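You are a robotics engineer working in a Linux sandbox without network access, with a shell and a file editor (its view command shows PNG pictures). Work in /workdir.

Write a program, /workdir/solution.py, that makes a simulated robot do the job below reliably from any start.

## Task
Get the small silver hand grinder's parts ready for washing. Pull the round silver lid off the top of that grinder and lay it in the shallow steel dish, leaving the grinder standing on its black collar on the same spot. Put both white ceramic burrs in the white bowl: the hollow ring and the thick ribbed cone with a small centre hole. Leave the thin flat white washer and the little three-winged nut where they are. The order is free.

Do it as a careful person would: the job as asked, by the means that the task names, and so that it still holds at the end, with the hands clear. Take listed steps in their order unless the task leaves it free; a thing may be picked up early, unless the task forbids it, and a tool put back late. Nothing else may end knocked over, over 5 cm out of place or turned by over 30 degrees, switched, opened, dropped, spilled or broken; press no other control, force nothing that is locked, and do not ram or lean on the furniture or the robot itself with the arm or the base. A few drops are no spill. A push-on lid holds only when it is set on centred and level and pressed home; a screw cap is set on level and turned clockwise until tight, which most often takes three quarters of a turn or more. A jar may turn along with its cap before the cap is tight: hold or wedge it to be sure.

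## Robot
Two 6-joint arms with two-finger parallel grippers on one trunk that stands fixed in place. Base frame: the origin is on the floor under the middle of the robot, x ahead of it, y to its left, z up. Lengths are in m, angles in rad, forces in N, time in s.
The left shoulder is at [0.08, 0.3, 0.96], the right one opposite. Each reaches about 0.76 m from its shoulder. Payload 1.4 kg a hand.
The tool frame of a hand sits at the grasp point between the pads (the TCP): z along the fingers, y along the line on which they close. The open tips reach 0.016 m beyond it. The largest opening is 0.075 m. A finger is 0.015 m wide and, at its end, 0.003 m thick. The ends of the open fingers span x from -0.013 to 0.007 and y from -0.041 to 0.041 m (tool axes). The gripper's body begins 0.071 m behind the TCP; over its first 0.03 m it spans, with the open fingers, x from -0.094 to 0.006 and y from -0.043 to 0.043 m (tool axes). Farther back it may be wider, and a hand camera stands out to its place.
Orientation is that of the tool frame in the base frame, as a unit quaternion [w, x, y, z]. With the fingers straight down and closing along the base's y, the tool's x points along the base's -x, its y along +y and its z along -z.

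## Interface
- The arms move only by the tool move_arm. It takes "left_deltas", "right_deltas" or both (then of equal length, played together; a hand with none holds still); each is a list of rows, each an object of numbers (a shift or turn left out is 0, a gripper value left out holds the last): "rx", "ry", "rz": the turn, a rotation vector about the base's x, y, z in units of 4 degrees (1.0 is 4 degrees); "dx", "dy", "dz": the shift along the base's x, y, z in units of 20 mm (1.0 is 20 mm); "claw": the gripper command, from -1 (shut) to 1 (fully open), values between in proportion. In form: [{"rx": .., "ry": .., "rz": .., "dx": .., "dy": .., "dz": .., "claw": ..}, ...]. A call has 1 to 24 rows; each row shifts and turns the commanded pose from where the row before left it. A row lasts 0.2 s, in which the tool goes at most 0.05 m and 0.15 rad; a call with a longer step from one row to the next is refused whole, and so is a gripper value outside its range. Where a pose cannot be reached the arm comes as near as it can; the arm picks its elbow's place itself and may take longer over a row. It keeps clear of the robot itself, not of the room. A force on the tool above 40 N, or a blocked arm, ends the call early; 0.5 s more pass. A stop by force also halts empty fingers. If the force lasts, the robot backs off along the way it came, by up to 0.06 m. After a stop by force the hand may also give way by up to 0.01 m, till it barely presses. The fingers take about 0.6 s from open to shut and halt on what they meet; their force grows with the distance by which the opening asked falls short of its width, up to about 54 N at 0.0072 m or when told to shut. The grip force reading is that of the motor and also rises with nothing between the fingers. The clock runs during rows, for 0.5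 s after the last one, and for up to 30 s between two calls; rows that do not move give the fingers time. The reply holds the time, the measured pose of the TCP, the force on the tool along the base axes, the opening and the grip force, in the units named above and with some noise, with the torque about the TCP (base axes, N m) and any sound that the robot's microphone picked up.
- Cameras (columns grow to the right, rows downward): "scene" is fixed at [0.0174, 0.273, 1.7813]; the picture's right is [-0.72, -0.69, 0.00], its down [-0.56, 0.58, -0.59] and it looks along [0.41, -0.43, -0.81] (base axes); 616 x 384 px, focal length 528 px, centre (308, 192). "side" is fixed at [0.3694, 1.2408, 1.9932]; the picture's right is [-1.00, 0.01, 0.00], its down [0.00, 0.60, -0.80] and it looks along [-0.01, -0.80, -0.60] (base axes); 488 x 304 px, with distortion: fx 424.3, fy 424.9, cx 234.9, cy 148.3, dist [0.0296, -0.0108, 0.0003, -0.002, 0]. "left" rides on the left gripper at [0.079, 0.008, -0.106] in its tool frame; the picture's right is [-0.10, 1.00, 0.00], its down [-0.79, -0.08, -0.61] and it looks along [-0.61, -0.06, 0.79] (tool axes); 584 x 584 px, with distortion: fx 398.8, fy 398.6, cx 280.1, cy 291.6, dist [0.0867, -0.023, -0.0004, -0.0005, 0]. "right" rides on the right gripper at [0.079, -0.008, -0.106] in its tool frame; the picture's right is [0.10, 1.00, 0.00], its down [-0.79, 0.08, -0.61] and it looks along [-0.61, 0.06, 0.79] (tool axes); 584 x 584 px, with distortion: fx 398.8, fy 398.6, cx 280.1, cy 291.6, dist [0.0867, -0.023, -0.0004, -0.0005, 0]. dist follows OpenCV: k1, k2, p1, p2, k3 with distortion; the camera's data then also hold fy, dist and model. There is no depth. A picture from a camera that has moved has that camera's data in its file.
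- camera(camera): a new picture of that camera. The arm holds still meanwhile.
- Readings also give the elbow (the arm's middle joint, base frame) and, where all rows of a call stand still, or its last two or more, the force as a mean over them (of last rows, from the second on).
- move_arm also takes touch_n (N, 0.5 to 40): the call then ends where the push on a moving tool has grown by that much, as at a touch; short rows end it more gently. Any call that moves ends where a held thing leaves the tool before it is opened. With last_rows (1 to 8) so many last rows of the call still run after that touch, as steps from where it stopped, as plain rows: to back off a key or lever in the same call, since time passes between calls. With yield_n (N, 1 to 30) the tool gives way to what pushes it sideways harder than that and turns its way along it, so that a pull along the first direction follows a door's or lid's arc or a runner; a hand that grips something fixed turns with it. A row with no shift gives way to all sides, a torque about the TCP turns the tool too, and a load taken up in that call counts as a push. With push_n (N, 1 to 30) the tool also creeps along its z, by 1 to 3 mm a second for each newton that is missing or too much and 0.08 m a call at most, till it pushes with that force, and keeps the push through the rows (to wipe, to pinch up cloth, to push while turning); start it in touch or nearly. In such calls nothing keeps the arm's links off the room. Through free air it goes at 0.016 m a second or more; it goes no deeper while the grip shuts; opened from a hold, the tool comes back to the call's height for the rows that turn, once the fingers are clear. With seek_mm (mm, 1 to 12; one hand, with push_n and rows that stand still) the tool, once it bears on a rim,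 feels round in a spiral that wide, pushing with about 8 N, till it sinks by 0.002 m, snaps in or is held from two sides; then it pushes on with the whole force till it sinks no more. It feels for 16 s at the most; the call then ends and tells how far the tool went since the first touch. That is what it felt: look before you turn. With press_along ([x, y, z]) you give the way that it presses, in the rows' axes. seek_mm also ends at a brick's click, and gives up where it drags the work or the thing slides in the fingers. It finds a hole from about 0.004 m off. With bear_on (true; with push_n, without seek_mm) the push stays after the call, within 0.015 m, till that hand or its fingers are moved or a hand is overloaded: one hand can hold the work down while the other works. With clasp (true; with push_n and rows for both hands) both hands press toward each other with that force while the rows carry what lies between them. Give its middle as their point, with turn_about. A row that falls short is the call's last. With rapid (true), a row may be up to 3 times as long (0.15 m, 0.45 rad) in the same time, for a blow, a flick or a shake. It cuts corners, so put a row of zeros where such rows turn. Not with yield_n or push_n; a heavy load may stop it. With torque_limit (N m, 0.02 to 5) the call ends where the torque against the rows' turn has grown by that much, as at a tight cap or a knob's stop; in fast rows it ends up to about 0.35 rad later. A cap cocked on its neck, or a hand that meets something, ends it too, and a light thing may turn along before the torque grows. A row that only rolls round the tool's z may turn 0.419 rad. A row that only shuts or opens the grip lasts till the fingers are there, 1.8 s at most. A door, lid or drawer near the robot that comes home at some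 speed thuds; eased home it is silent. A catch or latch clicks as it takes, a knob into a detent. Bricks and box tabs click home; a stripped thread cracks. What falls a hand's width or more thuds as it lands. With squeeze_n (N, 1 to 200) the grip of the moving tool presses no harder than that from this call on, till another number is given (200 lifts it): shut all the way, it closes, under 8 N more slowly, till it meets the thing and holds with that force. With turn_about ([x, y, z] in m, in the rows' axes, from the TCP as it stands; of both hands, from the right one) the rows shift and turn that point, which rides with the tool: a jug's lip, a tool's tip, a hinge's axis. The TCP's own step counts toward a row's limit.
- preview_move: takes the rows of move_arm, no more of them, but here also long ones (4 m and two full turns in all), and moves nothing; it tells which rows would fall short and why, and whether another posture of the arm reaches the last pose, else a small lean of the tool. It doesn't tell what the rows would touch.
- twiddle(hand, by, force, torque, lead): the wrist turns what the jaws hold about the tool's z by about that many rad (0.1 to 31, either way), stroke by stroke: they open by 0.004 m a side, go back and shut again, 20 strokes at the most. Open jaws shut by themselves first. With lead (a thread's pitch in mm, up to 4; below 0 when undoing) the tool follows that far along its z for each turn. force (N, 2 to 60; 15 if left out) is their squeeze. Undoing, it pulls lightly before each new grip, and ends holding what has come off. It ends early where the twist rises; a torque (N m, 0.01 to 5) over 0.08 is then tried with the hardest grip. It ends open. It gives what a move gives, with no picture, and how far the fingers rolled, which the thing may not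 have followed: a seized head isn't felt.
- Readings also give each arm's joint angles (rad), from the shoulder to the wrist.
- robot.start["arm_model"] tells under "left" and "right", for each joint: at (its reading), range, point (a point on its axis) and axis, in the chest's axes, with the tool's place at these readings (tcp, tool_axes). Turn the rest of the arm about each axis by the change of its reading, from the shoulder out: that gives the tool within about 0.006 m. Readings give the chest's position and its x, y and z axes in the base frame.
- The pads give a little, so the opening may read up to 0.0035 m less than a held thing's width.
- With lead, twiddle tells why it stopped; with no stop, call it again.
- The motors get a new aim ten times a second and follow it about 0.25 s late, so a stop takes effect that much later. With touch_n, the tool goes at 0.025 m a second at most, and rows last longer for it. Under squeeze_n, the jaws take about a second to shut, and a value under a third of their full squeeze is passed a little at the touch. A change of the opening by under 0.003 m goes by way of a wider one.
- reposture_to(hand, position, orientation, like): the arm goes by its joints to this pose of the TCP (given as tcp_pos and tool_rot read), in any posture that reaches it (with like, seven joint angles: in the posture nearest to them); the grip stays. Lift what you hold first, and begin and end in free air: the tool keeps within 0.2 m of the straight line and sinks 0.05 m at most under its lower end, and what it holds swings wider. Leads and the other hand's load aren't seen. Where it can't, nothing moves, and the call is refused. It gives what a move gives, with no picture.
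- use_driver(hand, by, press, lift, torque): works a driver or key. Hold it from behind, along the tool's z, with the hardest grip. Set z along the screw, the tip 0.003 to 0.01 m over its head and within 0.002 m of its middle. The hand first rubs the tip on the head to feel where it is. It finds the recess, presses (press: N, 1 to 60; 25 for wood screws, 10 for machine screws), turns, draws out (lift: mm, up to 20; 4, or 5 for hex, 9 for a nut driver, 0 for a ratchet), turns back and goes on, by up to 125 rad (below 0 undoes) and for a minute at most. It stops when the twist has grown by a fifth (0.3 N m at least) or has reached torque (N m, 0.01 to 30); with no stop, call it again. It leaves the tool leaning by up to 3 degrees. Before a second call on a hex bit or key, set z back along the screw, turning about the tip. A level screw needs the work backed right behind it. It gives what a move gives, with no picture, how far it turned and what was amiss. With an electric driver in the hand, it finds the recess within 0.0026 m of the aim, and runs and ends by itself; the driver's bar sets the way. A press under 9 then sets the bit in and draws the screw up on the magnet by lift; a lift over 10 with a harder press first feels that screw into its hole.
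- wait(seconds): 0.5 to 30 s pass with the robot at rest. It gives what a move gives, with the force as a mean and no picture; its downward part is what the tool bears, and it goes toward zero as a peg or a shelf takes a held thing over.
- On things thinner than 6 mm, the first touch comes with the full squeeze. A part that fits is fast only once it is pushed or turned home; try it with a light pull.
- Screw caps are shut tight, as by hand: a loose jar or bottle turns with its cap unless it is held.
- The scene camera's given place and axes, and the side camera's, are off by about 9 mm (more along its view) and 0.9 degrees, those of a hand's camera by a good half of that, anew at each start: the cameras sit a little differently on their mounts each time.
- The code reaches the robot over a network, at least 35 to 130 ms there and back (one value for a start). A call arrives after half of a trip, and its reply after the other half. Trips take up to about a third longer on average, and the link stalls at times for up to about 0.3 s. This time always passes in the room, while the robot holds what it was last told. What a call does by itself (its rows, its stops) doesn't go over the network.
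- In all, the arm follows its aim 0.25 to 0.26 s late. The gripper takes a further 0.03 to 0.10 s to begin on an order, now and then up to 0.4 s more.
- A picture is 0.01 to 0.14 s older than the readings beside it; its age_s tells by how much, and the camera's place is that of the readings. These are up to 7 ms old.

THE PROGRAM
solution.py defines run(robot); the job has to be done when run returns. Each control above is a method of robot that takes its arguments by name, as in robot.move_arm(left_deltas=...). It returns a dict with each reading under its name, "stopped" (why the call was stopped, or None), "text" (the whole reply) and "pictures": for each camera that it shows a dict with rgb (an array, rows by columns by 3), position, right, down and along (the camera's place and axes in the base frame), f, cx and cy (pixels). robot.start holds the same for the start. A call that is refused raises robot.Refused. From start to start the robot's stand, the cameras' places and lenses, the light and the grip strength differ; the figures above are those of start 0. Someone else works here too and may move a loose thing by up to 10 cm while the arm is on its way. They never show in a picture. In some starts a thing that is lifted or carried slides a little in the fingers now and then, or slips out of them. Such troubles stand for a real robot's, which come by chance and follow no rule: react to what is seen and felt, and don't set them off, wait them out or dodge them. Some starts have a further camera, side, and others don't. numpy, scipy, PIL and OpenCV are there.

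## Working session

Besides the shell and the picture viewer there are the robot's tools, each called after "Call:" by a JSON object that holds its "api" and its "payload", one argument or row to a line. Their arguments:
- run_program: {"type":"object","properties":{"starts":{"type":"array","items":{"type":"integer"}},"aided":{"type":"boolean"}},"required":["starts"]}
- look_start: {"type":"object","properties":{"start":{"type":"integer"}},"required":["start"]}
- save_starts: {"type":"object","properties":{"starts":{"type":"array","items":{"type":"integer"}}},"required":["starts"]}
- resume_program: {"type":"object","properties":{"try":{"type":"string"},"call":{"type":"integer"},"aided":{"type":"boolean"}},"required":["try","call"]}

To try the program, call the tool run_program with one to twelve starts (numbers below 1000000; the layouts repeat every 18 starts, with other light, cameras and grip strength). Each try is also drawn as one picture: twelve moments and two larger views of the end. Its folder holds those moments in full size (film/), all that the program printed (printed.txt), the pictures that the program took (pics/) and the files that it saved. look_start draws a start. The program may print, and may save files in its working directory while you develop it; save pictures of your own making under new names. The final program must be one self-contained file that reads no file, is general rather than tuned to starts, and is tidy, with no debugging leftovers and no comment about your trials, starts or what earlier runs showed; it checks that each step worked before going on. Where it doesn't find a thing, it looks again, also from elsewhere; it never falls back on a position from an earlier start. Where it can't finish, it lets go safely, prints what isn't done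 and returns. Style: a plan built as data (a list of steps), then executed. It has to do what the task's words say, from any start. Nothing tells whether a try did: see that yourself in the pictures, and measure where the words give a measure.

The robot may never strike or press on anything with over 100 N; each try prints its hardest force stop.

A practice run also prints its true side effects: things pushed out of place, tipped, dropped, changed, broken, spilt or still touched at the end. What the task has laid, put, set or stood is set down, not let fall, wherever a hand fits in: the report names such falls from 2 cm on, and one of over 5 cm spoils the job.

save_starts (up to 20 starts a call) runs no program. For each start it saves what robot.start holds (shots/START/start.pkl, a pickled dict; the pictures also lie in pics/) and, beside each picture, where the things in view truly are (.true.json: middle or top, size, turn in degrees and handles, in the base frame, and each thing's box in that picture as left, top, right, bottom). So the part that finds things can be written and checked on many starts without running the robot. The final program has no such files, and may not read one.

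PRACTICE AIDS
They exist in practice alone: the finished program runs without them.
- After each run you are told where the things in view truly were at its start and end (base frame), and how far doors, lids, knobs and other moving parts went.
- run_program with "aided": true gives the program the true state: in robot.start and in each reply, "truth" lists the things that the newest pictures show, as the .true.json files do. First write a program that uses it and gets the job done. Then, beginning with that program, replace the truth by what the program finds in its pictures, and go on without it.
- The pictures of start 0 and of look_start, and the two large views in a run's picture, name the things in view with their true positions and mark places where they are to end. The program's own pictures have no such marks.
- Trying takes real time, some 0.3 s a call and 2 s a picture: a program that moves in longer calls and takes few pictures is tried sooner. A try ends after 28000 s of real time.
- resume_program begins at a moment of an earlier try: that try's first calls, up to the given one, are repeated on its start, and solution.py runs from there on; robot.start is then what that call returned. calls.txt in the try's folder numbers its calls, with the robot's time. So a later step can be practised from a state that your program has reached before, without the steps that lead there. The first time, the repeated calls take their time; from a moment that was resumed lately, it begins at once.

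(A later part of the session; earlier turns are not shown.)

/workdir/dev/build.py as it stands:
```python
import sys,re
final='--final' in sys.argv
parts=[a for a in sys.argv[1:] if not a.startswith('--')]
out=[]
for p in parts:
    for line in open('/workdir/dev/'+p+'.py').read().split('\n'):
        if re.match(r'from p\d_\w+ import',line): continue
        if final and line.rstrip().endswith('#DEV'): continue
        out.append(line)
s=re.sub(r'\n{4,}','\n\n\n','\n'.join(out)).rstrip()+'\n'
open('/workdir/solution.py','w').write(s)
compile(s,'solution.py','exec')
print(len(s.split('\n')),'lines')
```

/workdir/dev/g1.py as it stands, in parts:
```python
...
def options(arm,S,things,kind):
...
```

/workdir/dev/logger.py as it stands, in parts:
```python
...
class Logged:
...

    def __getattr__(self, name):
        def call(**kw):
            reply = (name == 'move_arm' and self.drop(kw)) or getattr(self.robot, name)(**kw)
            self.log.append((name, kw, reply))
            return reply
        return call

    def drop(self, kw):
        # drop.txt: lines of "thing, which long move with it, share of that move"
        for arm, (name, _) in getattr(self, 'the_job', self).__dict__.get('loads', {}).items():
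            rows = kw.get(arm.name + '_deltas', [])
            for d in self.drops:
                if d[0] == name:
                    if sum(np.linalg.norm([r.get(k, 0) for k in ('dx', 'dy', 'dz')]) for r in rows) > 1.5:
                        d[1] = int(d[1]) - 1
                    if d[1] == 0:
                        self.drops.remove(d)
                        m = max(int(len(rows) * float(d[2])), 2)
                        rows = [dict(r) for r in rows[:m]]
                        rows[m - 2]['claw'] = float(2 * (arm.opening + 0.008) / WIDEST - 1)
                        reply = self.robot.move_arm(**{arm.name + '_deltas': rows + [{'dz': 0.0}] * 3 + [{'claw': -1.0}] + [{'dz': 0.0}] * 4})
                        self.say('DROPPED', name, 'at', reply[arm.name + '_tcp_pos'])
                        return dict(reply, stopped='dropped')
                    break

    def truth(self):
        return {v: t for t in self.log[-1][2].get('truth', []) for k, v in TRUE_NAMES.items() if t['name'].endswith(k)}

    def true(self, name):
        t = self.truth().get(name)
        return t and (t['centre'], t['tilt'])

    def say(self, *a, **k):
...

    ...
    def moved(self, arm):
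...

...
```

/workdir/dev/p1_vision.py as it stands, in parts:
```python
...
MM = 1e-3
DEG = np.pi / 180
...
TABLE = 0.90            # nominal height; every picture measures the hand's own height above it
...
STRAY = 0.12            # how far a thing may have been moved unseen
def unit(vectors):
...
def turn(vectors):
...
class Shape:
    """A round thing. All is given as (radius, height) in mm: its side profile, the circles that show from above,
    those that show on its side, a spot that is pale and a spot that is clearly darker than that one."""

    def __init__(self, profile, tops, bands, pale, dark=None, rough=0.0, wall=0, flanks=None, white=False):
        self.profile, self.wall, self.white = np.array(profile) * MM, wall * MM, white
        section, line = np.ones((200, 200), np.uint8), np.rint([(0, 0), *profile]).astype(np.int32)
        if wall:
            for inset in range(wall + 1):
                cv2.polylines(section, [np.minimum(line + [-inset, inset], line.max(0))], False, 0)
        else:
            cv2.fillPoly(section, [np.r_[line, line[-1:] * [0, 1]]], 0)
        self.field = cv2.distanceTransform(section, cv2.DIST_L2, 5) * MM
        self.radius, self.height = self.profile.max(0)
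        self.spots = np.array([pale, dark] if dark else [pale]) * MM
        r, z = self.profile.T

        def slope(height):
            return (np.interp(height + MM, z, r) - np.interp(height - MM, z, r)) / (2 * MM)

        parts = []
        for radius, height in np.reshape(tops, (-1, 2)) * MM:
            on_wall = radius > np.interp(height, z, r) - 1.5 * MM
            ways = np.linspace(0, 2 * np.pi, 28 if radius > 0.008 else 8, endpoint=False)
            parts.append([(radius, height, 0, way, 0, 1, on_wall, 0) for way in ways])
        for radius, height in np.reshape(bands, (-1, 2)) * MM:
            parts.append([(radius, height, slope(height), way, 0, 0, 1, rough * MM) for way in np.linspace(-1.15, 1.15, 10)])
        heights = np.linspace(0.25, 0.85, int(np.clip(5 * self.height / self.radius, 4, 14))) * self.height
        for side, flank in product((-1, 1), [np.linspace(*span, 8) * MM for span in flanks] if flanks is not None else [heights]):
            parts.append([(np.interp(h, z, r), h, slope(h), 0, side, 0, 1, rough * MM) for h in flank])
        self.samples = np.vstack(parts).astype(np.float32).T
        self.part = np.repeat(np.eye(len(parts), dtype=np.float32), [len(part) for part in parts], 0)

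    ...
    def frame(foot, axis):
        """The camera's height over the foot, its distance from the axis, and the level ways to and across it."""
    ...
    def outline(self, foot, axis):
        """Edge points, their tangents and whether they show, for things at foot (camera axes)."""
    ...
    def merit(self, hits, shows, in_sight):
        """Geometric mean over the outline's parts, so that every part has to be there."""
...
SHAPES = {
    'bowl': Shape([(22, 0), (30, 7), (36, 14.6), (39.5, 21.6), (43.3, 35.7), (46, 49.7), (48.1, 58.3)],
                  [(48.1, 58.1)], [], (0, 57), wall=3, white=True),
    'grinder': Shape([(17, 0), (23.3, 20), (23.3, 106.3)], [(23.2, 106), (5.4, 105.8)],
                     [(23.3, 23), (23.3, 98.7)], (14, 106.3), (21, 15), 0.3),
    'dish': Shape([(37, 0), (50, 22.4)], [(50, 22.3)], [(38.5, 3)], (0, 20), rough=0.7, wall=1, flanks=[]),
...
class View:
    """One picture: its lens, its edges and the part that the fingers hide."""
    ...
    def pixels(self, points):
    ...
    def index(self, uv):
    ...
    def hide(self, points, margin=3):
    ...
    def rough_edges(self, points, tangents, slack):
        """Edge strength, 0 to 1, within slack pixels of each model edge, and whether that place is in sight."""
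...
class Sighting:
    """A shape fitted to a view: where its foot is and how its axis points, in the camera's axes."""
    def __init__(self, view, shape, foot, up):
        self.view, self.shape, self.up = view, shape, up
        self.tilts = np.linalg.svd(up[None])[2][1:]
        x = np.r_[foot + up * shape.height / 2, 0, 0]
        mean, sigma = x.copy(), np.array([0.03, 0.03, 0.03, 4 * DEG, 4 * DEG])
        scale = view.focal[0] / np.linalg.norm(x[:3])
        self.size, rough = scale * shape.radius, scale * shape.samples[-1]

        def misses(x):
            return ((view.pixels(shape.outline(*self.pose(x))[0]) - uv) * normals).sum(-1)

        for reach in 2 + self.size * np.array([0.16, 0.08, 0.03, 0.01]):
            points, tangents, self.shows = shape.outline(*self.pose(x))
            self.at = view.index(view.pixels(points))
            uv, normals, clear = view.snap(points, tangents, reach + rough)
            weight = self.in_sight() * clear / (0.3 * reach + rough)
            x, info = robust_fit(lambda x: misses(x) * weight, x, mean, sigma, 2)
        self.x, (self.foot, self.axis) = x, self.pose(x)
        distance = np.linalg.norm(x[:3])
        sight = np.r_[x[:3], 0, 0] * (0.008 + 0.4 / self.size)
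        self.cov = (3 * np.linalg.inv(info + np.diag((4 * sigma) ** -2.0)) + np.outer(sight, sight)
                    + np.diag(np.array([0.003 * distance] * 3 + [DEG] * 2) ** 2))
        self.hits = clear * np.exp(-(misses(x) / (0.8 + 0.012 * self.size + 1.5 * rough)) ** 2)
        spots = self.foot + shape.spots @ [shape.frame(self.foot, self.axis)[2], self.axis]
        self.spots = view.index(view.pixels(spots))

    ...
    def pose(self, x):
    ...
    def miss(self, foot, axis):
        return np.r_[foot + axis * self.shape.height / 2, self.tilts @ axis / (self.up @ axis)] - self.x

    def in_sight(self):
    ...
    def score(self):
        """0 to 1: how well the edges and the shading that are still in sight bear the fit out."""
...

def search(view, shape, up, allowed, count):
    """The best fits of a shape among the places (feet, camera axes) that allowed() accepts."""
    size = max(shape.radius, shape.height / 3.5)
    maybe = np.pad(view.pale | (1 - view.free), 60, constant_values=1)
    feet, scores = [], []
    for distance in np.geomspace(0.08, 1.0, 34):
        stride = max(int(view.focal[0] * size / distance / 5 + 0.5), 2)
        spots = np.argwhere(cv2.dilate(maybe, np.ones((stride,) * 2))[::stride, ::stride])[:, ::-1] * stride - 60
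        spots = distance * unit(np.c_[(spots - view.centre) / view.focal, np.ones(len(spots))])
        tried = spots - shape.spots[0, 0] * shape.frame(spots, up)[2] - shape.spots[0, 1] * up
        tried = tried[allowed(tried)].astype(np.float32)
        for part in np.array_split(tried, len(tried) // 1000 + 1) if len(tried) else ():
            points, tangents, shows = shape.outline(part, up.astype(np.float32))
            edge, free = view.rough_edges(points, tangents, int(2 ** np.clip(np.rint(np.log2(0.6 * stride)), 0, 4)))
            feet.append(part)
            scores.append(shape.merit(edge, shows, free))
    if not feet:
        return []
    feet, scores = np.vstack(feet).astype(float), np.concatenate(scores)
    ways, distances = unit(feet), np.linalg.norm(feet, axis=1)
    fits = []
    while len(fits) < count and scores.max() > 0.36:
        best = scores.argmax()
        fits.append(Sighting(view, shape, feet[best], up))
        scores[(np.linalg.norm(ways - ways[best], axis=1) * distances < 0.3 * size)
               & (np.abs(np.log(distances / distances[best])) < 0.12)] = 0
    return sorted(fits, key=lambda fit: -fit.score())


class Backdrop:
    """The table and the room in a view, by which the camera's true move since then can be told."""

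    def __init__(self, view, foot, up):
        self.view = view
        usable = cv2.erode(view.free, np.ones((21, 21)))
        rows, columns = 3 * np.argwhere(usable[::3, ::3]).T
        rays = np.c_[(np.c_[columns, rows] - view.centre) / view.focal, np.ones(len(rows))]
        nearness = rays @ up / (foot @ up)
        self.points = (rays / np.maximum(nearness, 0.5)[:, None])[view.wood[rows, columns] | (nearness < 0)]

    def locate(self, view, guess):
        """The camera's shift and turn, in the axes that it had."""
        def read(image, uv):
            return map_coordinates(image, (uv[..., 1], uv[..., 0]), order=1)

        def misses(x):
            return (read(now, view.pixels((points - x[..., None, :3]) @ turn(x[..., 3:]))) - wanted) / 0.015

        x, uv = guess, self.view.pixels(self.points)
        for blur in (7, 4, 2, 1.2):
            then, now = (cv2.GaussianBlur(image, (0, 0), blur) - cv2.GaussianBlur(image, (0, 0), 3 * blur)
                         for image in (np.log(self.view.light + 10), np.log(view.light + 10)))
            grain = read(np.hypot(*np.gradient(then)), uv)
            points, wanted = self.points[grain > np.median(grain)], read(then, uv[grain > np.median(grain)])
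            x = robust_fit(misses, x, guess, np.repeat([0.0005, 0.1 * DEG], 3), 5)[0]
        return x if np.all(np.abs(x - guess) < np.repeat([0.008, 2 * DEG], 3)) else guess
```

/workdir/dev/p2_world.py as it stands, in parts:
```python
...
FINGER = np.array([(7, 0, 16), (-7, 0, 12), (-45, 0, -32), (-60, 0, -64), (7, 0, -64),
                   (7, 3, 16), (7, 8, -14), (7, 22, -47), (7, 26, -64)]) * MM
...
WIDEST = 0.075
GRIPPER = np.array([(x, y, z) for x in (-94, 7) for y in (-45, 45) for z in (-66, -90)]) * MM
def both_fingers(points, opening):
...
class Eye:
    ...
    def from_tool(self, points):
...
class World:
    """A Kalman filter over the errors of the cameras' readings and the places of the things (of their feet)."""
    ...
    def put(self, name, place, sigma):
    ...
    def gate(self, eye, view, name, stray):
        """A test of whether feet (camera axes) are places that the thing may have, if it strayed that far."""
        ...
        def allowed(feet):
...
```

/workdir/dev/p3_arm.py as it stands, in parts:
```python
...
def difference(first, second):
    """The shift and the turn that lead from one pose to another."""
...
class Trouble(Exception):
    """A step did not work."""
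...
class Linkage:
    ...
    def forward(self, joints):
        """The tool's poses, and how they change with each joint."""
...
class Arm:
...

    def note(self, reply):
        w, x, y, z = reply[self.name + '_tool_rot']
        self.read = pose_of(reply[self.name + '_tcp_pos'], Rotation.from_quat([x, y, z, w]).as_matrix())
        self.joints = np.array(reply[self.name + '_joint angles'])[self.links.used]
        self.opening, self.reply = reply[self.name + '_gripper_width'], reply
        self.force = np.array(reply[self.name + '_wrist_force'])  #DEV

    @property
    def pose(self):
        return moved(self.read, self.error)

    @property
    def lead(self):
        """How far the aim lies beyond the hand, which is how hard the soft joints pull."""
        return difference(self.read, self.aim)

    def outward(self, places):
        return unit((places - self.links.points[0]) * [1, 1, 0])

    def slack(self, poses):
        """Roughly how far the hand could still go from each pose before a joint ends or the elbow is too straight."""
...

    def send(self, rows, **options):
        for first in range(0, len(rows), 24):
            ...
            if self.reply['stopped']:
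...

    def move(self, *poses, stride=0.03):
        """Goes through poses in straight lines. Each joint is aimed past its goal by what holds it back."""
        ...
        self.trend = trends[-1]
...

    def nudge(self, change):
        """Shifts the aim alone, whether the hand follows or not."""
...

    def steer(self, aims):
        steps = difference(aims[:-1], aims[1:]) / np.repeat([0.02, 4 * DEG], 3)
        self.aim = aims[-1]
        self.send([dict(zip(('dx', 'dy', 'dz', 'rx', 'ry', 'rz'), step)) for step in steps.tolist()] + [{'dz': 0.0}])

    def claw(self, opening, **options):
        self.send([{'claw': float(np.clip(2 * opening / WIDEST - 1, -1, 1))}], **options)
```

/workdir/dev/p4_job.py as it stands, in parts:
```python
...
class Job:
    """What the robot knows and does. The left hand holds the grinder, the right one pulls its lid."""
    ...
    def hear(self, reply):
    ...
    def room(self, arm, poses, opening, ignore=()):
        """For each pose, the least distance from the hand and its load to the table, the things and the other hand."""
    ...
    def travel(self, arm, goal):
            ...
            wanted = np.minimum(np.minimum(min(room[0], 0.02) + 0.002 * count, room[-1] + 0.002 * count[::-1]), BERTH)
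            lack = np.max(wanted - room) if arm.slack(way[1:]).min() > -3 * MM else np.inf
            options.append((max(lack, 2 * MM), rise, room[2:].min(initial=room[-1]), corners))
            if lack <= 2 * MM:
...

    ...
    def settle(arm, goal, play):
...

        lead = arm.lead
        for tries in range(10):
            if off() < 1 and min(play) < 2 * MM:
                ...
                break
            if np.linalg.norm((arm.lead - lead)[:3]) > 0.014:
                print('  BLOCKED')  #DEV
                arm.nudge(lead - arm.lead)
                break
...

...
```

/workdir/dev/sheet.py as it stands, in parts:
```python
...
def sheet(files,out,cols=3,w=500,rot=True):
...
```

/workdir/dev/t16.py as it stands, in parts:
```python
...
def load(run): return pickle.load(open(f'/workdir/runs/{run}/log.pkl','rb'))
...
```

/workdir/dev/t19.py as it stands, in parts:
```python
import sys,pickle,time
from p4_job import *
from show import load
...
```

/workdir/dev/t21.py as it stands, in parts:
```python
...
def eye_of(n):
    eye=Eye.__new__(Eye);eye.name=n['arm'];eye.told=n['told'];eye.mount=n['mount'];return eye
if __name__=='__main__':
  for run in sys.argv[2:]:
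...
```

View /workdir/dev/z.png

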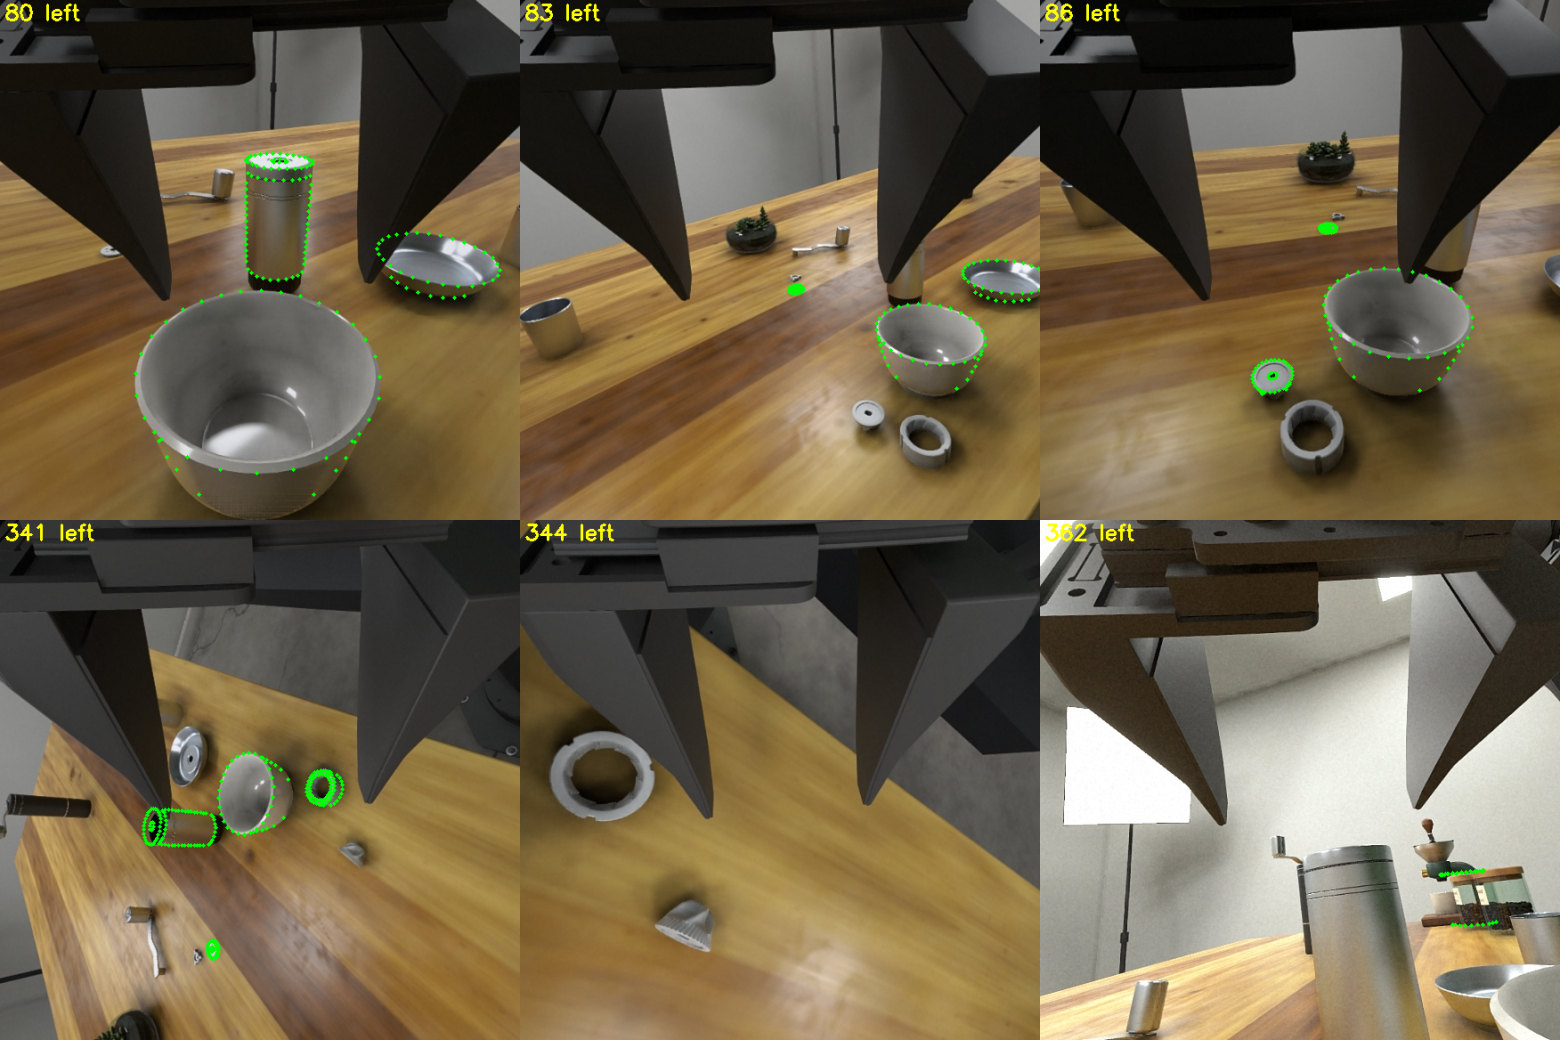

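```bash
cd /workdir/dev; cp p3_arm.py old24_p3.py; cp p4_job.py old24_p4.py; : > drop.txt; python3 - <<'E'
import re
s=open('p3_arm.py').read()
a=s.index("    def send(self, rows"); b=s.index("    def move(self, *poses")
s=s[:a]+'''    def send(self, rows, aim, **options):
        """Plays rows that end at the given aim. A stop puts the aim where the hand is."""
        reply = self.robot.move_arm(**{self.name + '_deltas': rows}, **options)
        if 'reach' in reply['text']: print('  REACH', [l for l in reply['text'].split('\\n') if 'reach' in l])  #DEV
        self.note(reply)
        self.aim, self.trend = (self.read, np.zeros(6)) if reply['stopped'] else (aim, self.trend)
        self.hear(reply)
        if reply['stopped']:
            raise Trouble(f'the {self.name} arm was stopped ({reply["stopped"]})')

'''+s[b:]
a=s.index("    def steer(self, aims)")
s=s[:a]+'''    def steer(self, aims):
        aims = np.concatenate([aims, aims[-1:]])
        steps = difference(aims[:-1], aims[1:]) / np.repeat([0.02, 4 * DEG], 3)
        rows = [dict(zip(('dx', 'dy', 'dz', 'rx', 'ry', 'rz'), step)) for step in steps.tolist()]
        for first in range(0, len(rows), 24):
            self.send(rows[first:first + 24], aims[min(first + 24, len(rows))])

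    def claw(self, opening, **options):
        self.send([{'claw': float(np.clip(2 * opening / WIDEST - 1, -1, 1))}], self.aim, **options)
'''
s=s.replace('''    def outward(self, places):''','''    @property
    def drag(self):
        """The part of the lead that the joints' friction takes up."""
        return self.links.forward(self.joints)[1] @ (self.trend * self.FRICTION)

    def outward(self, places):''')
open('p3_arm.py','w').write(s)

s=open('p4_job.py').read()
s=s.replace('''        lead = arm.lead
        for tries in range(10):''','''        easy = arm.lead - arm.drag
        for tries in range(10):''')
s=s.replace('''            if np.linalg.norm((arm.lead - lead)[:3]) > 0.014:
                print('  BLOCKED')  #DEV
                arm.nudge(lead - arm.lead)''','''            if np.linalg.norm((arm.lead - easy)[:3]) > 0.017:
                print('  BLOCKED')  #DEV
                arm.nudge(easy - arm.lead)''')
s=s.replace('''            lack = np.max(wanted - room) if arm.slack(way[1:]).min() > -3 * MM else np.inf
            options.append((max(lack, 2 * MM), rise, room[2:].min(initial=room[-1]), corners))''','''            slack = arm.slack(way)
            lack = np.max(wanted - room) if slack.min() > min(slack[0], 0) - 3 * MM else np.inf
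            options.append((max(lack, 2 * MM), rise, room[2:].min(initial=room[-1]) - min(room[0] - 2 * MM, 0), corners))''')
open('p4_job.py','w').write(s)

s=open('logger.py').read()
a=s.index("    def __getattr__"); b=s.index("    def truth(self)")
s=s[:a]+'''    def __getattr__(self, name):
        def call(**kw):
            reply = (name == 'move_arm' and self.drop(kw)) or getattr(self.robot, name)(**kw)
            self.log.append((name, kw, reply))
            return reply
        return call

    def drop(self, kw):
        # drop.txt: lines of "thing, which long move with it, share of that move"
        keys = ('dx', 'dy', 'dz', 'rx', 'ry', 'rz')
        for arm, (name, _) in getattr(self, 'the_job', self).__dict__.get('loads', {}).items():
            rows, key = kw.get(arm.name + '_deltas', []), arm.name + '_deltas'
            for d in self.drops:
                if d[0] == name:
                    if sum(np.linalg.norm([r.get(k, 0) for k in keys[:3]]) for r in rows) > (0.4 if name == 'grinder' else 1.5):
                        d[1] = int(d[1]) - 1
                    if d[1] == 0:
                        self.drops.remove(d)
                        m = min(max(int(len(rows) * float(d[2])), 2), 16)
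                        rows = [dict(r) for r in rows[:m]]
                        rows[m - 2]['claw'] = float(2 * (arm.opening + 0.008) / WIDEST - 1)
                        reply = self.robot.move_arm(**{key: rows + [{'dz': 0.0}] * 3 + [{'claw': -1.0}] + [{'dz': 0.0}] * 4})
                        aim, scale = arm.aim, np.repeat([0.02, 4 * DEG], 3)
                        for r in rows:
                            aim = moved(aim, np.array([r.get(k, 0) for k in keys]) * scale)
                        arm.note(reply)
                        self.robot.move_arm(**{key: [dict(zip(keys, (difference(aim, arm.read) / scale).tolist()))]})
                        self.say('DROPPED', name, 'at', reply[arm.name + '_tcp_pos'])
                        return dict(reply, stopped='dropped')
                    break

'''+s[b:]
open('logger.py','w').write(s)
E
cat > x8.py <<'E'
from p4_job import *
def run(robot):
    job=Job(robot);a=job.right
    def P(t): print(t,np.round(a.read[:3,3],4),[l for l in a.reply['text'].split('\n') if 'reach' in l or 'stop' in l])
    P('start')
    for k in range(3):
        job.hear(robot.move_arm(right_deltas=[{'dz':1.0}]*8));P('up')
    job.hear(robot.move_arm(right_deltas=[{'dz':0.0}]*2));P('still')
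    for k in range(3):
        job.hear(robot.move_arm(right_deltas=[{'dz':-1.0}]*(8 if k<2 else 2)));P('down')
        if a.read[2,3]<1.06: break
E
sed -i 's/^from p4_job import \*$/from p4_job import *  #DEV/' x8.py; python3 build.py p1_vision p2_world p3_arm p4_job x8; python3 - <<'E'
import pickle
log=pickle.load(open('/workdir/runs/023_start16/log.pkl','rb'))
print([t for t in log[354][2]['truth'] if 'cone' in t['name']])
E
```

```text
1447 lines
[{'name': 'small grinder cone burr', 'centre': [0.481, 0.085, 0.908], 'size': [0.028, 0.028, 0.016], 'yaw': 99.0, 'tilt': 180, 'foot_top_z': [0.9, 0.916]}]
```

Call:
{"api": "run_program", "payload": {
  "starts": [0],
  "aided": true
}}

```text
start 0: the program ran to its end; ended at 6 s after 5 calls; force stops 0; side effects: none; picture: runs/024_start0/film.png
truly, at the start (base frame, m): small coffee grinder middle [0.53, -0.07, 0.961], turned 90.0 degrees; small grinder cone burr middle [0.54, 0.05, 0.908], turned 90.0 degrees; white cupping bowl middle [0.43, 0.03, 0.929], turned 90.0 degrees; small grinder ring burr middle [0.5, 0.13, 0.907], turned 90.0 degrees; dark roast jar lid middle [0.4, -0.64, 0.996], turned 90.0 degrees; dark roast jar middle [0.4, -0.64, 0.947], turned 90.0 degrees; small grinder catch cup middle [0.415, -0.296, 0.926], turned 90.0 degrees; plunger middle [0.449, 0.605, 1.023], turned 110.0 degrees; coffee press middle [0.44, 0.63, 0.986], turned 110.0 degrees; light roast jar lid middle [0.44, -0.75, 0.996], turned 90.0 degrees; steel parts dish middle [0.46, -0.19, 0.912], turned 90.0 degrees; light roast jar middle [0.44, -0.75, 0.947], turned 90.0 degrees; small grinder lid middle [0.53, -0.07, 1.0], turned 90.0 degrees
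truly, at the end (base frame, m): small coffee grinder middle [0.53, -0.07, 0.961], turned 90.0 degrees; small grinder cone burr middle [0.54, 0.05, 0.908], turned 90.0 degrees; white cupping bowl middle [0.43, 0.03, 0.929], turned 90.0 degrees; small grinder ring burr middle [0.5, 0.13, 0.907], turned 90.0 degrees; small grinder catch cup middle [0.415, -0.296, 0.926], turned 90.0 degrees; dark roast jar middle [0.4, -0.64, 0.947], turned 90.0 degrees; dark roast jar lid middle [0.4, -0.64, 0.996], turned 90.0 degrees; plunger middle [0.449, 0.605, 1.023], turned 110.0 degrees; steel parts dish middle [0.46, -0.19, 0.912], turned 90.0 degrees; coffee press middle [0.44, 0.63, 0.986], turned 110.0 degrees; light roast jar middle [0.44, -0.75, 0.947], turned 90.0 degrees; light roast jar lid middle [0.44, -0.75, 0.996], turned 90.0 degrees; small grinder lid middle [0.53, -0.07, 1.0], turned 90.0 degrees
start [ 0.2383 -0.4622  1.0341] []
up [ 0.2381 -0.462   1.0342] ['right hand out of reach, approached as far as the arm can: row 1 (row 1: joint 4 at its end (1 is at the shoulder); short by 0.018 m and 0.0 rad)']
up [ 0.238  -0.4617  1.0346] ['right hand out of reach, approached as far as the arm can: row 1 (row 1: joint 4 at its end (1 is at the shoulder); short by 0.02 m and 0.0 rad)']
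up [ 0.2379 -0.4617  1.0346] ['right hand out of reach, approached as far as the arm can: row 1 (row 1: joint 4 at its end (1 is at the shoulder); short by 0.019 m and 0.0 rad)']
still [ 0.2379 -0.4617  1.0346] []
down [ 0.2402 -0.4643  0.8803] []
```

```bash
cd /workdir/dev; python3 - <<'E'
s=open('p3_arm.py').read()
a=s.index("    def send(self, rows"); b=s.index("    def move(self, *poses")
s=s[:a]+'''    def send(self, rows, change, **options):
        """Plays rows that change the aim by so much. A stop puts the aim at the hand, and the end of its reach holds it back."""
        lead, reply = self.lead, self.robot.move_arm(**{self.name + '_deltas': rows}, **options)
        if 'reach' in reply['text']: print('  REACH', [l for l in reply['text'].split('\\n') if 'reach' in l])  #DEV
        self.note(reply)
        self.aim = moved(self.read, lead) if 'out of reach' in reply['text'] else moved(self.aim, change)
        if reply['stopped']:
            self.aim, self.trend = self.read, np.zeros(6)
        self.hear(reply)
        if reply['stopped']:
            raise Trouble(f'the {self.name} arm was stopped ({reply["stopped"]})')

'''+s[b:]
s=s.replace("self.send(rows[first:first + 24], aims[min(first + 24, len(rows))])","self.send(rows[first:first + 24], difference(aims[first], aims[:first + 25][-1]))")
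s=s.replace("}], self.aim, **options)","}], np.zeros(6), **options)")
open('p3_arm.py','w').write(s)
E
cat > x8.py <<'E'
from p4_job import *  #DEV
def run(robot):
    job=Job(robot);a=job.left
    def P(t): print(t,np.round(a.read[:3,3]*1e3,1),a.reply['stopped'])
    def L(d): job.hear(robot.move_arm(left_deltas=[{'dz':d/4}]*4+[{'dz':0.0}]));
    for stop in (0,1,0,1):
        L(-2);P('down')
        L(0.4);P('bit')
        job.hear(robot.move_arm(right_deltas=[{'dy':0.3*(-1)**stop}]*4,**({'touch_n':0.5} if stop else {})));P('right')
        L(1.6);P('up')
E
python3 build.py p1_vision p2_world p3_arm p4_job x8
```

```text
1448 lines
```

Call:
{"api": "run_program", "payload": {
  "starts": [0],
  "aided": true
}}

```text
start 0: the program ran to its end; ended at 24 s after 16 calls; force stops 0; side effects: none; picture: runs/025_start0/film.png
truly, at the start (base frame, m): small coffee grinder middle [0.53, -0.07, 0.961], turned 90.0 degrees; small grinder cone burr middle [0.54, 0.05, 0.908], turned 90.0 degrees; white cupping bowl middle [0.43, 0.03, 0.929], turned 90.0 degrees; small grinder ring burr middle [0.5, 0.13, 0.907], turned 90.0 degrees; dark roast jar lid middle [0.4, -0.64, 0.996], turned 90.0 degrees; dark roast jar middle [0.4, -0.64, 0.947], turned 90.0 degrees; small grinder catch cup middle [0.415, -0.296, 0.926], turned 90.0 degrees; plunger middle [0.449, 0.605, 1.023], turned 110.0 degrees; coffee press middle [0.44, 0.63, 0.986], turned 110.0 degrees; light roast jar lid middle [0.44, -0.75, 0.996], turned 90.0 degrees; steel parts dish middle [0.46, -0.19, 0.912], turned 90.0 degrees; light roast jar middle [0.44, -0.75, 0.947], turned 90.0 degrees; small grinder lid middle [0.53, -0.07, 1.0], turned 90.0 degrees
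truly, at the end (base frame, m): small coffee grinder middle [0.53, -0.07, 0.961], turned 90.0 degrees; small grinder cone burr middle [0.54, 0.05, 0.908], turned 90.0 degrees; white cupping bowl middle [0.43, 0.03, 0.929], turned 90.0 degrees; small grinder ring burr middle [0.5, 0.13, 0.907], turned 90.0 degrees; small grinder catch cup middle [0.415, -0.296, 0.926], turned 90.0 degrees; dark roast jar lid middle [0.4, -0.64, 0.996], turned 90.0 degrees; dark roast jar middle [0.4, -0.64, 0.947], turned 90.0 degrees; plunger middle [0.449, 0.605, 1.023], turned 110.0 degrees; steel parts dish middle [0.46, -0.19, 0.912], turned 90.0 degrees; coffee press middle [0.44, 0.63, 0.986], turned 110.0 degrees; light roast jar lid middle [0.44, -0.75, 0.996], turned 90.0 degrees; light roast jar middle [0.44, -0.75, 0.947], turned 90.0 degrees; small grinder lid middle [0.53, -0.07, 1.0], turned 90.0 degrees
down [305.  302.9 991.4] None
bit [302.4 302.7 996.7] None
right [302.5 302.7 996.8] None
up [ 301.4  302.8 1028.9] None
down [303.8 302.5 991.1] None
bit [303.  302.3 997.3] None
right [303.1 302.4 997.3] stopped in row 1 (right hand): the force on the tool changed by as much as was asked; the commanded pose now lies on the row's line, as far along as the tool got
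up [ 302.1  302.5 1028.1] None
down [302.7 302.8 987.9] None
bit [302.3 302.2 994.1] None
right [302.4 302.3 994.2] None
up [ 301.8  303.1 1027.6] None
down [303.9 302.6 989.4] None
bit [302.3 302.7 993.5] None
right [302.3 302.7 993.5] stopped in row 2 (right hand): the force on the tool changed by as much as was asked; the commanded pose now lies on the row's line, as far along as the tool got
up [ 301.4  303.  1024.7] None
```

```bash
cd /workdir/dev; cat t19.py | head -20; cat > t26.py <<'E'
# crops of a thing in logged views
from t21 import *
from sheet import sheet
def views_of(run,name,lo,hi,every=1):
    log,notes=load(run);out=[]
    for i,n in notes.items():
        if not lo<=i<=hi or log[i][0]!='camera': continue
        T=truth(log[i])
        if name not in T: continue
        eye=eye_of(n);v=View(log[i][2]['pictures'][n['arm']]);place,axes=eye.pose(v,n['error'])
        c=(np.array(T[name]['centre'])-place)@axes
        for part in both_fingers(FINGER,n['opening'])+[GRIPPER]: v.hide(eye.from_tool(part))
        if c[2]>0.05 and v.free[v.index(v.pixels(c))] and np.linalg.norm(c)<0.33: out.append((i,n,eye,v,c,axes,T[name]))
    return out[::every]
def crop(v,c,r=0.035,w=300,pts=None):
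    m=v.pixels(c).astype(int);h=int(400*r/np.linalg.norm(c));k=w/(2*h)
    pad=cv2.copyMakeBorder(v.rgb[...,::-1],300,300,300,300,0)
    im=cv2.resize(pad[m[1]-h+300:m[1]+h+300,m[0]-h+300:m[0]+h+300],(w,w),interpolation=cv2.INTER_CUBIC)
    if pts is not None:
        f=pts;uv=v.pixels(f.shape.outline(f.foot,f.axis)[0])
        for u,hit in zip(uv[f.in_sight()],f.hits[f.in_sight()]): cv2.circle(im,tuple(np.round((u-m+h+.5)*k-.5).astype(int)),2,(0,int(255*hit),int(255*(1-hit))),-1)
    return np.ascontiguousarray(im[::-1,::-1])
if __name__=='__main__':
    ims=[]
    for run,name,lo,hi in (('023_start16','cone',354,830),('023_start0','cone',107,370),('023_start0','ring',58,370),('023_start16','lid',823,900)):
        vs=views_of(run,name,lo,hi);print(run,name,[(x[0],round(np.linalg.norm(x[4]),2),x[6]['tilt']) for x in vs])
        for x in vs[::max(len(vs)//5,1)][:5]:
            im=crop(x[3],x[4]);cv2.putText(im,str(x[0]),(3,20),0,.7,(0,255,255),2);ims.append(im)
    sheet(ims,'z.png',5,260,rot=False)
E
python3 t26.py
```

```text
import sys,pickle,time
from p4_job import *
from show import load
N={'ring burr':'ring','cone burr':'cone','cupping bowl':'bowl','parts dish':'dish','small coffee grinder':'grinder','catch cup':'cup','click washer':'washer','small grinder lid':'lid'}
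def truth(e): return {v:t for t in e[2].get('truth',[]) for k,v in N.items() if t['name'].endswith(k) and 'tall' not in t['name']}
if __name__=='__main__':
  for run,i,name in (('022_start12',15,'bowl'),('022_start12',16,'bowl'),('022_start14',15,'bowl'),('022_start14',16,'bowl'),('022_start12',6,'cup'),('022_start12',15,'dish')):
    log,notes=load(run);n=notes[i];v=View(log[i][2]['pictures'][n['arm']])
    eye=Eye.__new__(Eye);eye.name=n['arm'];eye.told=n['told'];eye.mount=n['mount']
    for part in both_fingers(FINGER,n['opening'])+[GRIPPER]: v.hide(eye.from_tool(part))
    W=World([eye]);W.x[W.slots[eye.name]]=n['error']*0
    place,axes=eye.pose(v,np.zeros(6))
    fits=search(v,SHAPES[name],axes[2],W.gate(eye,v,name,STRAY),8)
    print(run,i,name,truth(log[i]).get(name,{}).get('centre'))
    for f in fits: print('   %.2f'%f.score(),np.round(place+axes@f.foot,3),'chi %.1f'%W.merge(eye,name,f,STRAY)[2],np.round((f.hits*f.in_sight())@f.shape.part/((f.in_sight())@f.shape.part+1e-9),2),v.light[f.spots].round())
023_start16 cone [(646, np.float64(0.2), 180), (648, np.float64(0.18), 180), (660, np.float64(0.22), 180), (662, np.float64(0.16), 180), (676, np.float64(0.26), 180), (680, np.float64(0.27), 180), (684, np.float64(0.27), 180), (688, np.float64(0.2), 180), (692, np.float64(0.28), 180), (696, np.float64(0.29), 180), (700, np.float64(0.2), 180), (704, np.float64(0.28), 180), (708, np.float64(0.29), 180), (712, np.float64(0.2), 180), (716, np.float64(0.3), 180), (720, np.float64(0.29), 180), (724, np.float64(0.28), 180), (728, np.float64(0.2), 180), (732, np.float64(0.28), 180), (736, np.float64(0.29), 180), (740, np.float64(0.19), 180), (744, np.float64(0.28), 180), (748, np.float64(0.29), 180), (752, np.float64(0.28), 180), (757, np.float64(0.2), 180), (761, np.float64(0.28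), 180), (765, np.float64(0.29), 180), (769, np.float64(0.2), 180), (773, np.float64(0.29), 180), (777, np.float64(0.29), 180), (781, np.float64(0.19), 180), (785, np.float64(0.3), 180), (789, np.float64(0.29), 180), (793, np.float64(0.19), 180), (797, np.float64(0.29), 180), (801, np.float64(0.29), 180), (805, np.float64(0.19), 180), (809, np.float64(0.28), 180), (813, np.float64(0.29), 180), (817, np.float64(0.28), 180)]
023_start0 cone [(320, np.float64(0.23), 70), (322, np.float64(0.21), 70), (344, np.float64(0.23), 70)]
023_start0 ring [(86, np.float64(0.24), 180), (90, np.float64(0.23), 180), (92, np.float64(0.19), 180), (101, np.float64(0.2), 180), (316, np.float64(0.32), 180), (320, np.float64(0.21), 180), (322, np.float64(0.17), 180), (344, np.float64(0.22), 180)]
023_start16 lid [(848, np.float64(0.3), 0)]
```

View /workdir/dev/z.png

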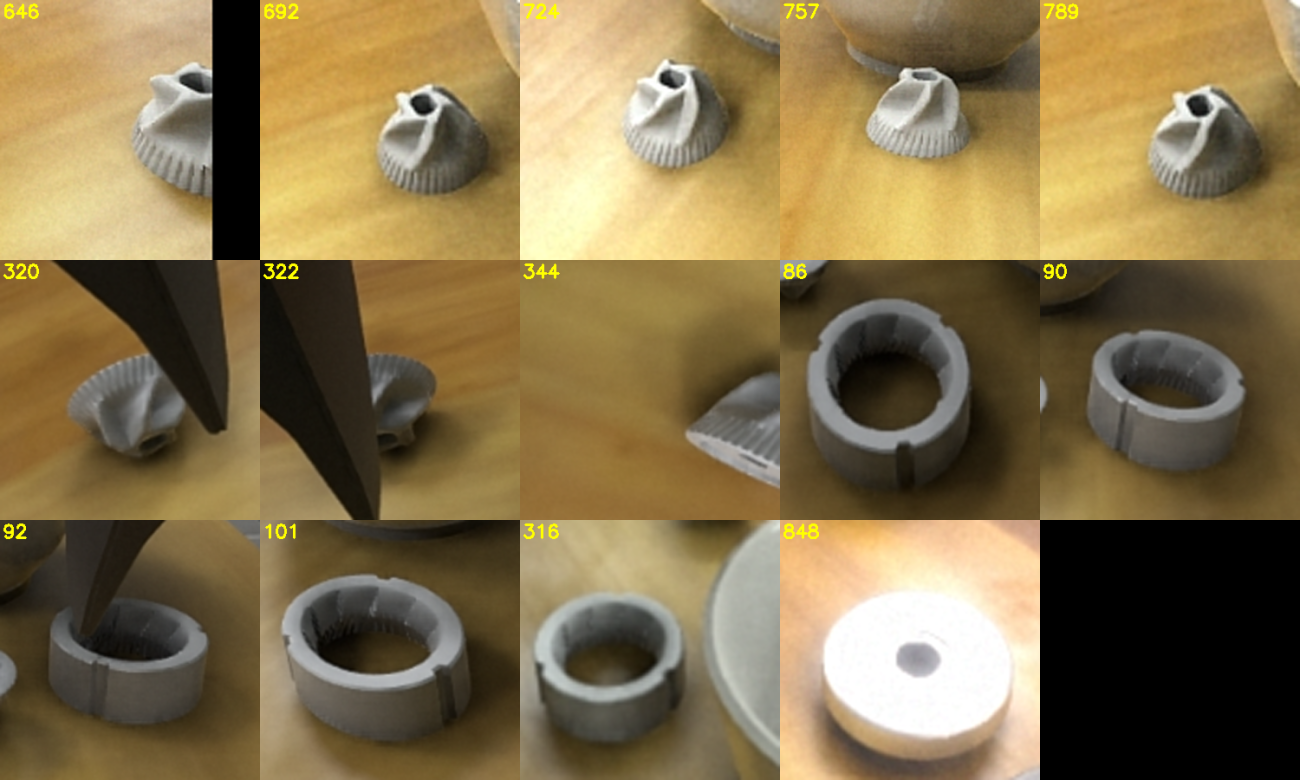

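```bash
cd /workdir/dev; cp p1_vision.py old24_p1.py; cp p2_world.py old24_p2.py; python3 - <<'E'
s=open('p1_vision.py').read()
s=s.replace('''    those that show on its side, a spot that is pale and a spot that is clearly darker than that one."""

    def __init__(self, profile, tops, bands, pale, dark=None, rough=0.0, wall=0, flanks=None, white=False):
        self.profile, self.wall, self.white = np.array(profile) * MM, wall * MM, white
''','''    those that show on its side, a spot that is pale and a spot that is clearly darker than that one.
    One that lies on its side has a tilt, and its middle is so high."""

    def __init__(self, profile, tops, bands, pale, dark=None, rough=0.0, wall=0, flanks=None, white=False, tilt=0, middle=None):
        self.profile, self.wall, self.white, self.tilt = np.array(profile) * MM, wall * MM, white, tilt * DEG
''')
s=s.replace('''        self.spots = np.array([pale, dark] if dark else [pale]) * MM
''','''        self.middle = middle * MM if tilt else self.height / 2
        self.spots = np.array([pale, dark] if dark else [pale]) * MM
''')
s=s.replace('''        mean, sigma = x.copy(), np.array([0.03, 0.03, 0.03, 4 * DEG, 4 * DEG])''','''        mean, sigma = x.copy(), np.repeat([0.03, (12 if shape.tilt else 4) * DEG], [3, 2])''')
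s=s.replace('''        return np.r_[foot + axis * self.shape.height / 2, self.tilts @ axis / (self.up @ axis)] - self.x
''','''        tilts = self.x[3:] if self.shape.tilt else self.tilts @ axis / (self.up @ axis)
        return np.r_[foot + axis * self.shape.middle, tilts] - self.x
''')
a=s.index("def search(view"); b=s.index("class Backdrop")
s=s[:a]+'''def search(view, shape, up, allowed, count):
    """The best fits of a shape among the places (feet, camera axes) that allowed() accepts."""
    size, level = max(shape.radius, shape.height / 3.5), np.linalg.svd(up[None])[2][1]
    axes = turn(np.outer(np.arange(12 if shape.tilt else 1) * 30 * DEG, up)) @ turn(level * shape.tilt) @ up
    maybe = np.pad(view.pale | (1 - view.free), 60, constant_values=1)
    found = [np.zeros((0, 7))]
    for distance in np.geomspace(0.08, 1.0, 34):
        stride = max(int(view.focal[0] * size / distance / 5 + 0.5), 2)
        spots = np.argwhere(cv2.dilate(maybe, np.ones((stride,) * 2))[::stride, ::stride])[:, ::-1] * stride - 60
        spots = distance * unit(np.c_[(spots - view.centre) / view.focal, np.ones(len(spots))])
        for axis in axes:
            feet = spots - shape.spots[0, 0] * shape.frame(spots, axis)[2] - shape.spots[0, 1] * axis
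            feet = feet[(feet @ axis < 0) & allowed(feet + axis * shape.height / 2 - up * shape.middle)].astype(np.float32)
            for part in np.array_split(feet, len(feet) // 1000 + 1) if len(feet) else ():
                points, tangents, shows = shape.outline(part, axis.astype(np.float32))
                edge, free = view.rough_edges(points, tangents, int(2 ** np.clip(np.rint(np.log2(0.6 * stride)), 0, 4)))
                found.append(np.c_[shape.merit(edge, shows, free), part, np.tile(axis, (len(part), 1))])
    found = np.vstack(found)
    scores, feet, axes = found[:, 0], found[:, 1:4], found[:, 4:]
    ways, distances = unit(feet), np.linalg.norm(feet, axis=1)
    fits = []
    while len(fits) < count * (3 if shape.tilt else 1) and scores.max(initial=0) > 0.36:
        best = scores.argmax()
        fits.append(Sighting(view, shape, feet[best], axes[best]))
        scores[(np.linalg.norm(ways - ways[best], axis=1) * distances < 0.3 * size)
               & (np.abs(np.log(distances / distances[best])) < 0.12) & (axes @ axes[best] > 0.99)] = 0
    return sorted(fits, key=lambda fit: -fit.score())


'''+s[b:]
open('p1_vision.py','w').write(s)
E
cat > t27.py <<'E'
from t26 import *
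RING=dict(profile=[(19,0),(19,14.5)],tops=[(19,14.4),(14.6,14.6)],bands=[(18.9,-0.3)],pale=(16.8,14.5),dark=(0,14.5),white=True)
CONE=dict(profile=[(8, 0), (10.5, 7.5), (14, 14.5), (14, 16)],tops=[(14.1, 15.5), (3, 14.9)],bands=[],pale=(8,15.5),rough=1.0,white=True)
FL=dict(profile=[(14,0),(14,1),(10.5,8),(7.5,16)],tops=[(3,16)],bands=[(14,0)],pale=(11,7),rough=1.0,white=True)
P={'cone':{'up':SHAPES['cone'],'flip':Shape(**FL),'lyA':Shape(**CONE,tilt=70,middle=10.5),'lyB':Shape(**FL,tilt=110,middle=10.5)},
   'ring':{'up':SHAPES['ring'],'ly':Shape(**RING,tilt=90,middle=19)}}
if __name__=='__main__':
  ims=[]
  for run,name,lo,hi,ev in (('023_start16','cone',354,830,7),('023_start0','cone',107,370,1),('023_start0','ring',58,370,3),('022_start15','cone',17,60,3)):
    for i,n,eye,v,c,axes,T in views_of(run,name,lo,hi,ev):
        W=World([eye]);W.x[W.slots[eye.name]]=n['error'];W.cov[:6,:6]=np.diag(np.repeat([0.004,1.5*DEG],3))**2
        W.put(name,np.r_[T['centre'][:2],TABLE],(0.03,0.03,MM));place,axes=eye.pose(v,n['error']);out=[];best=None
        for k,sh in P[name].items():
            t=time.time();fits=search(v,sh,axes[2],W.gate(eye,v,name,STRAY),5);t=time.time()-t
            good=[f for f in fits if np.linalg.norm(unit(f.x[:3])-unit(c))*np.linalg.norm(c)<0.03]
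            bad=[f.score() for f in fits if f not in good]
            g=good[0] if good else None
            if g and (best is None or g.score()>best.score()): best=g
            out.append(f"{k} "+(f"{g.score():.2f} ({' '.join('%.0f'%x for x in (place+axes@g.x[:3]-T['centre'])*1e3)})" if g else '--')+f" x{max(bad,default=0):.2f} {t:.0f}s")
        print(run[4:],i,T['tilt'],' | '.join(out))
        if best: ims.append(crop(v,best.x[:3],0.028,pts=best))
  sheet(ims,'z.png',5,260,rot=False)
E
python3 t27.py
```

```text
start16 646 180 up -- x0.35 0s | flip -- x0.41 0s | lyA -- x0.54 4s | lyB -- x0.70 4s
start16 688 180 up 0.25 (-3 -61 -30) x0.00 1s | flip 0.92 (-2 -12 0) x0.00 1s | lyA 0.54 (-8 -28 -12) x0.00 6s | lyB 0.86 (-11 -50 -26) x0.00 5s
start16 716 180 up 0.35 (-32 -5 21) x0.41 0s | flip 0.91 (-5 -7 5) x0.37 0s | lyA 0.58 (-3 -13 -7) x0.64 4s | lyB 0.89 (-28 -5 22) x0.65 3s
start16 744 180 up 0.34 (-4 -9 -11) x0.69 0s | flip 0.91 (-4 -9 3) x0.40 0s | lyA 0.71 (8 -18 -23) x0.48 4s | lyB 0.79 (-5 -8 -5) x0.53 3s
start16 773 180 up 0.32 (-22 -8 9) x0.37 0s | flip 0.93 (-3 -10 2) x0.41 0s | lyA 0.60 (11 -7 -14) x0.62 4s | lyB 0.73 (-17 -9 9) x0.45 3s
start16 801 180 up 0.58 (-8 -5 -2) x0.41 1s | flip 0.93 (-5 -9 2) x0.44 0s | lyA 0.65 (9 -6 -13) x0.63 4s | lyB 0.78 (-22 -8 12) x0.62 3s
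start0 320 70 up 0.51 (-15 2 3) x0.44 0s | flip -- x0.68 0s | lyA 0.60 (12 1 -14) x0.57 4s | lyB 0.67 (5 0 -13) x0.73 4s
start0 322 70 up -- x0.37 1s | flip -- x0.60 0s | lyA 0.52 (0 -8 -11) x0.49 5s | lyB 0.74 (4 -1 -12) x0.74 4s
start0 344 70 up 0.47 (-7 19 20) x0.27 1s | flip 0.65 (8 34 -21) x0.65 0s | lyA 0.71 (8 33 -17) x0.67 4s | lyB 0.78 (9 33 -21) x0.87 2s
start0 86 180 up 0.84 (1 4 -0) x0.00 0s | ly 0.21 (-3 -4 1) x0.19 3s
start0 101 180 up 0.87 (4 1 -2) x0.28 0s | ly 0.40 (21 -18 -17) x0.42 3s
start0 322 180 up 0.88 (-9 1 1) x0.00 0s | ly 0.26 (7 -7 -9) x0.00 3s
start15 19 0 up 0.87 (1 1 -0) x0.34 0s | flip -- x0.57 0s | lyA -- x0.56 4s | lyB 0.68 (8 -6 -6) x0.73 3s
start15 43 0 up 0.95 (0 0 -1) x0.00 1s | flip 0.58 (24 -32 -15) x0.60 0s | lyA 0.45 (-16 24 10) x0.56 4s | lyB 0.82 (7 -11 -10) x0.76 3s
```

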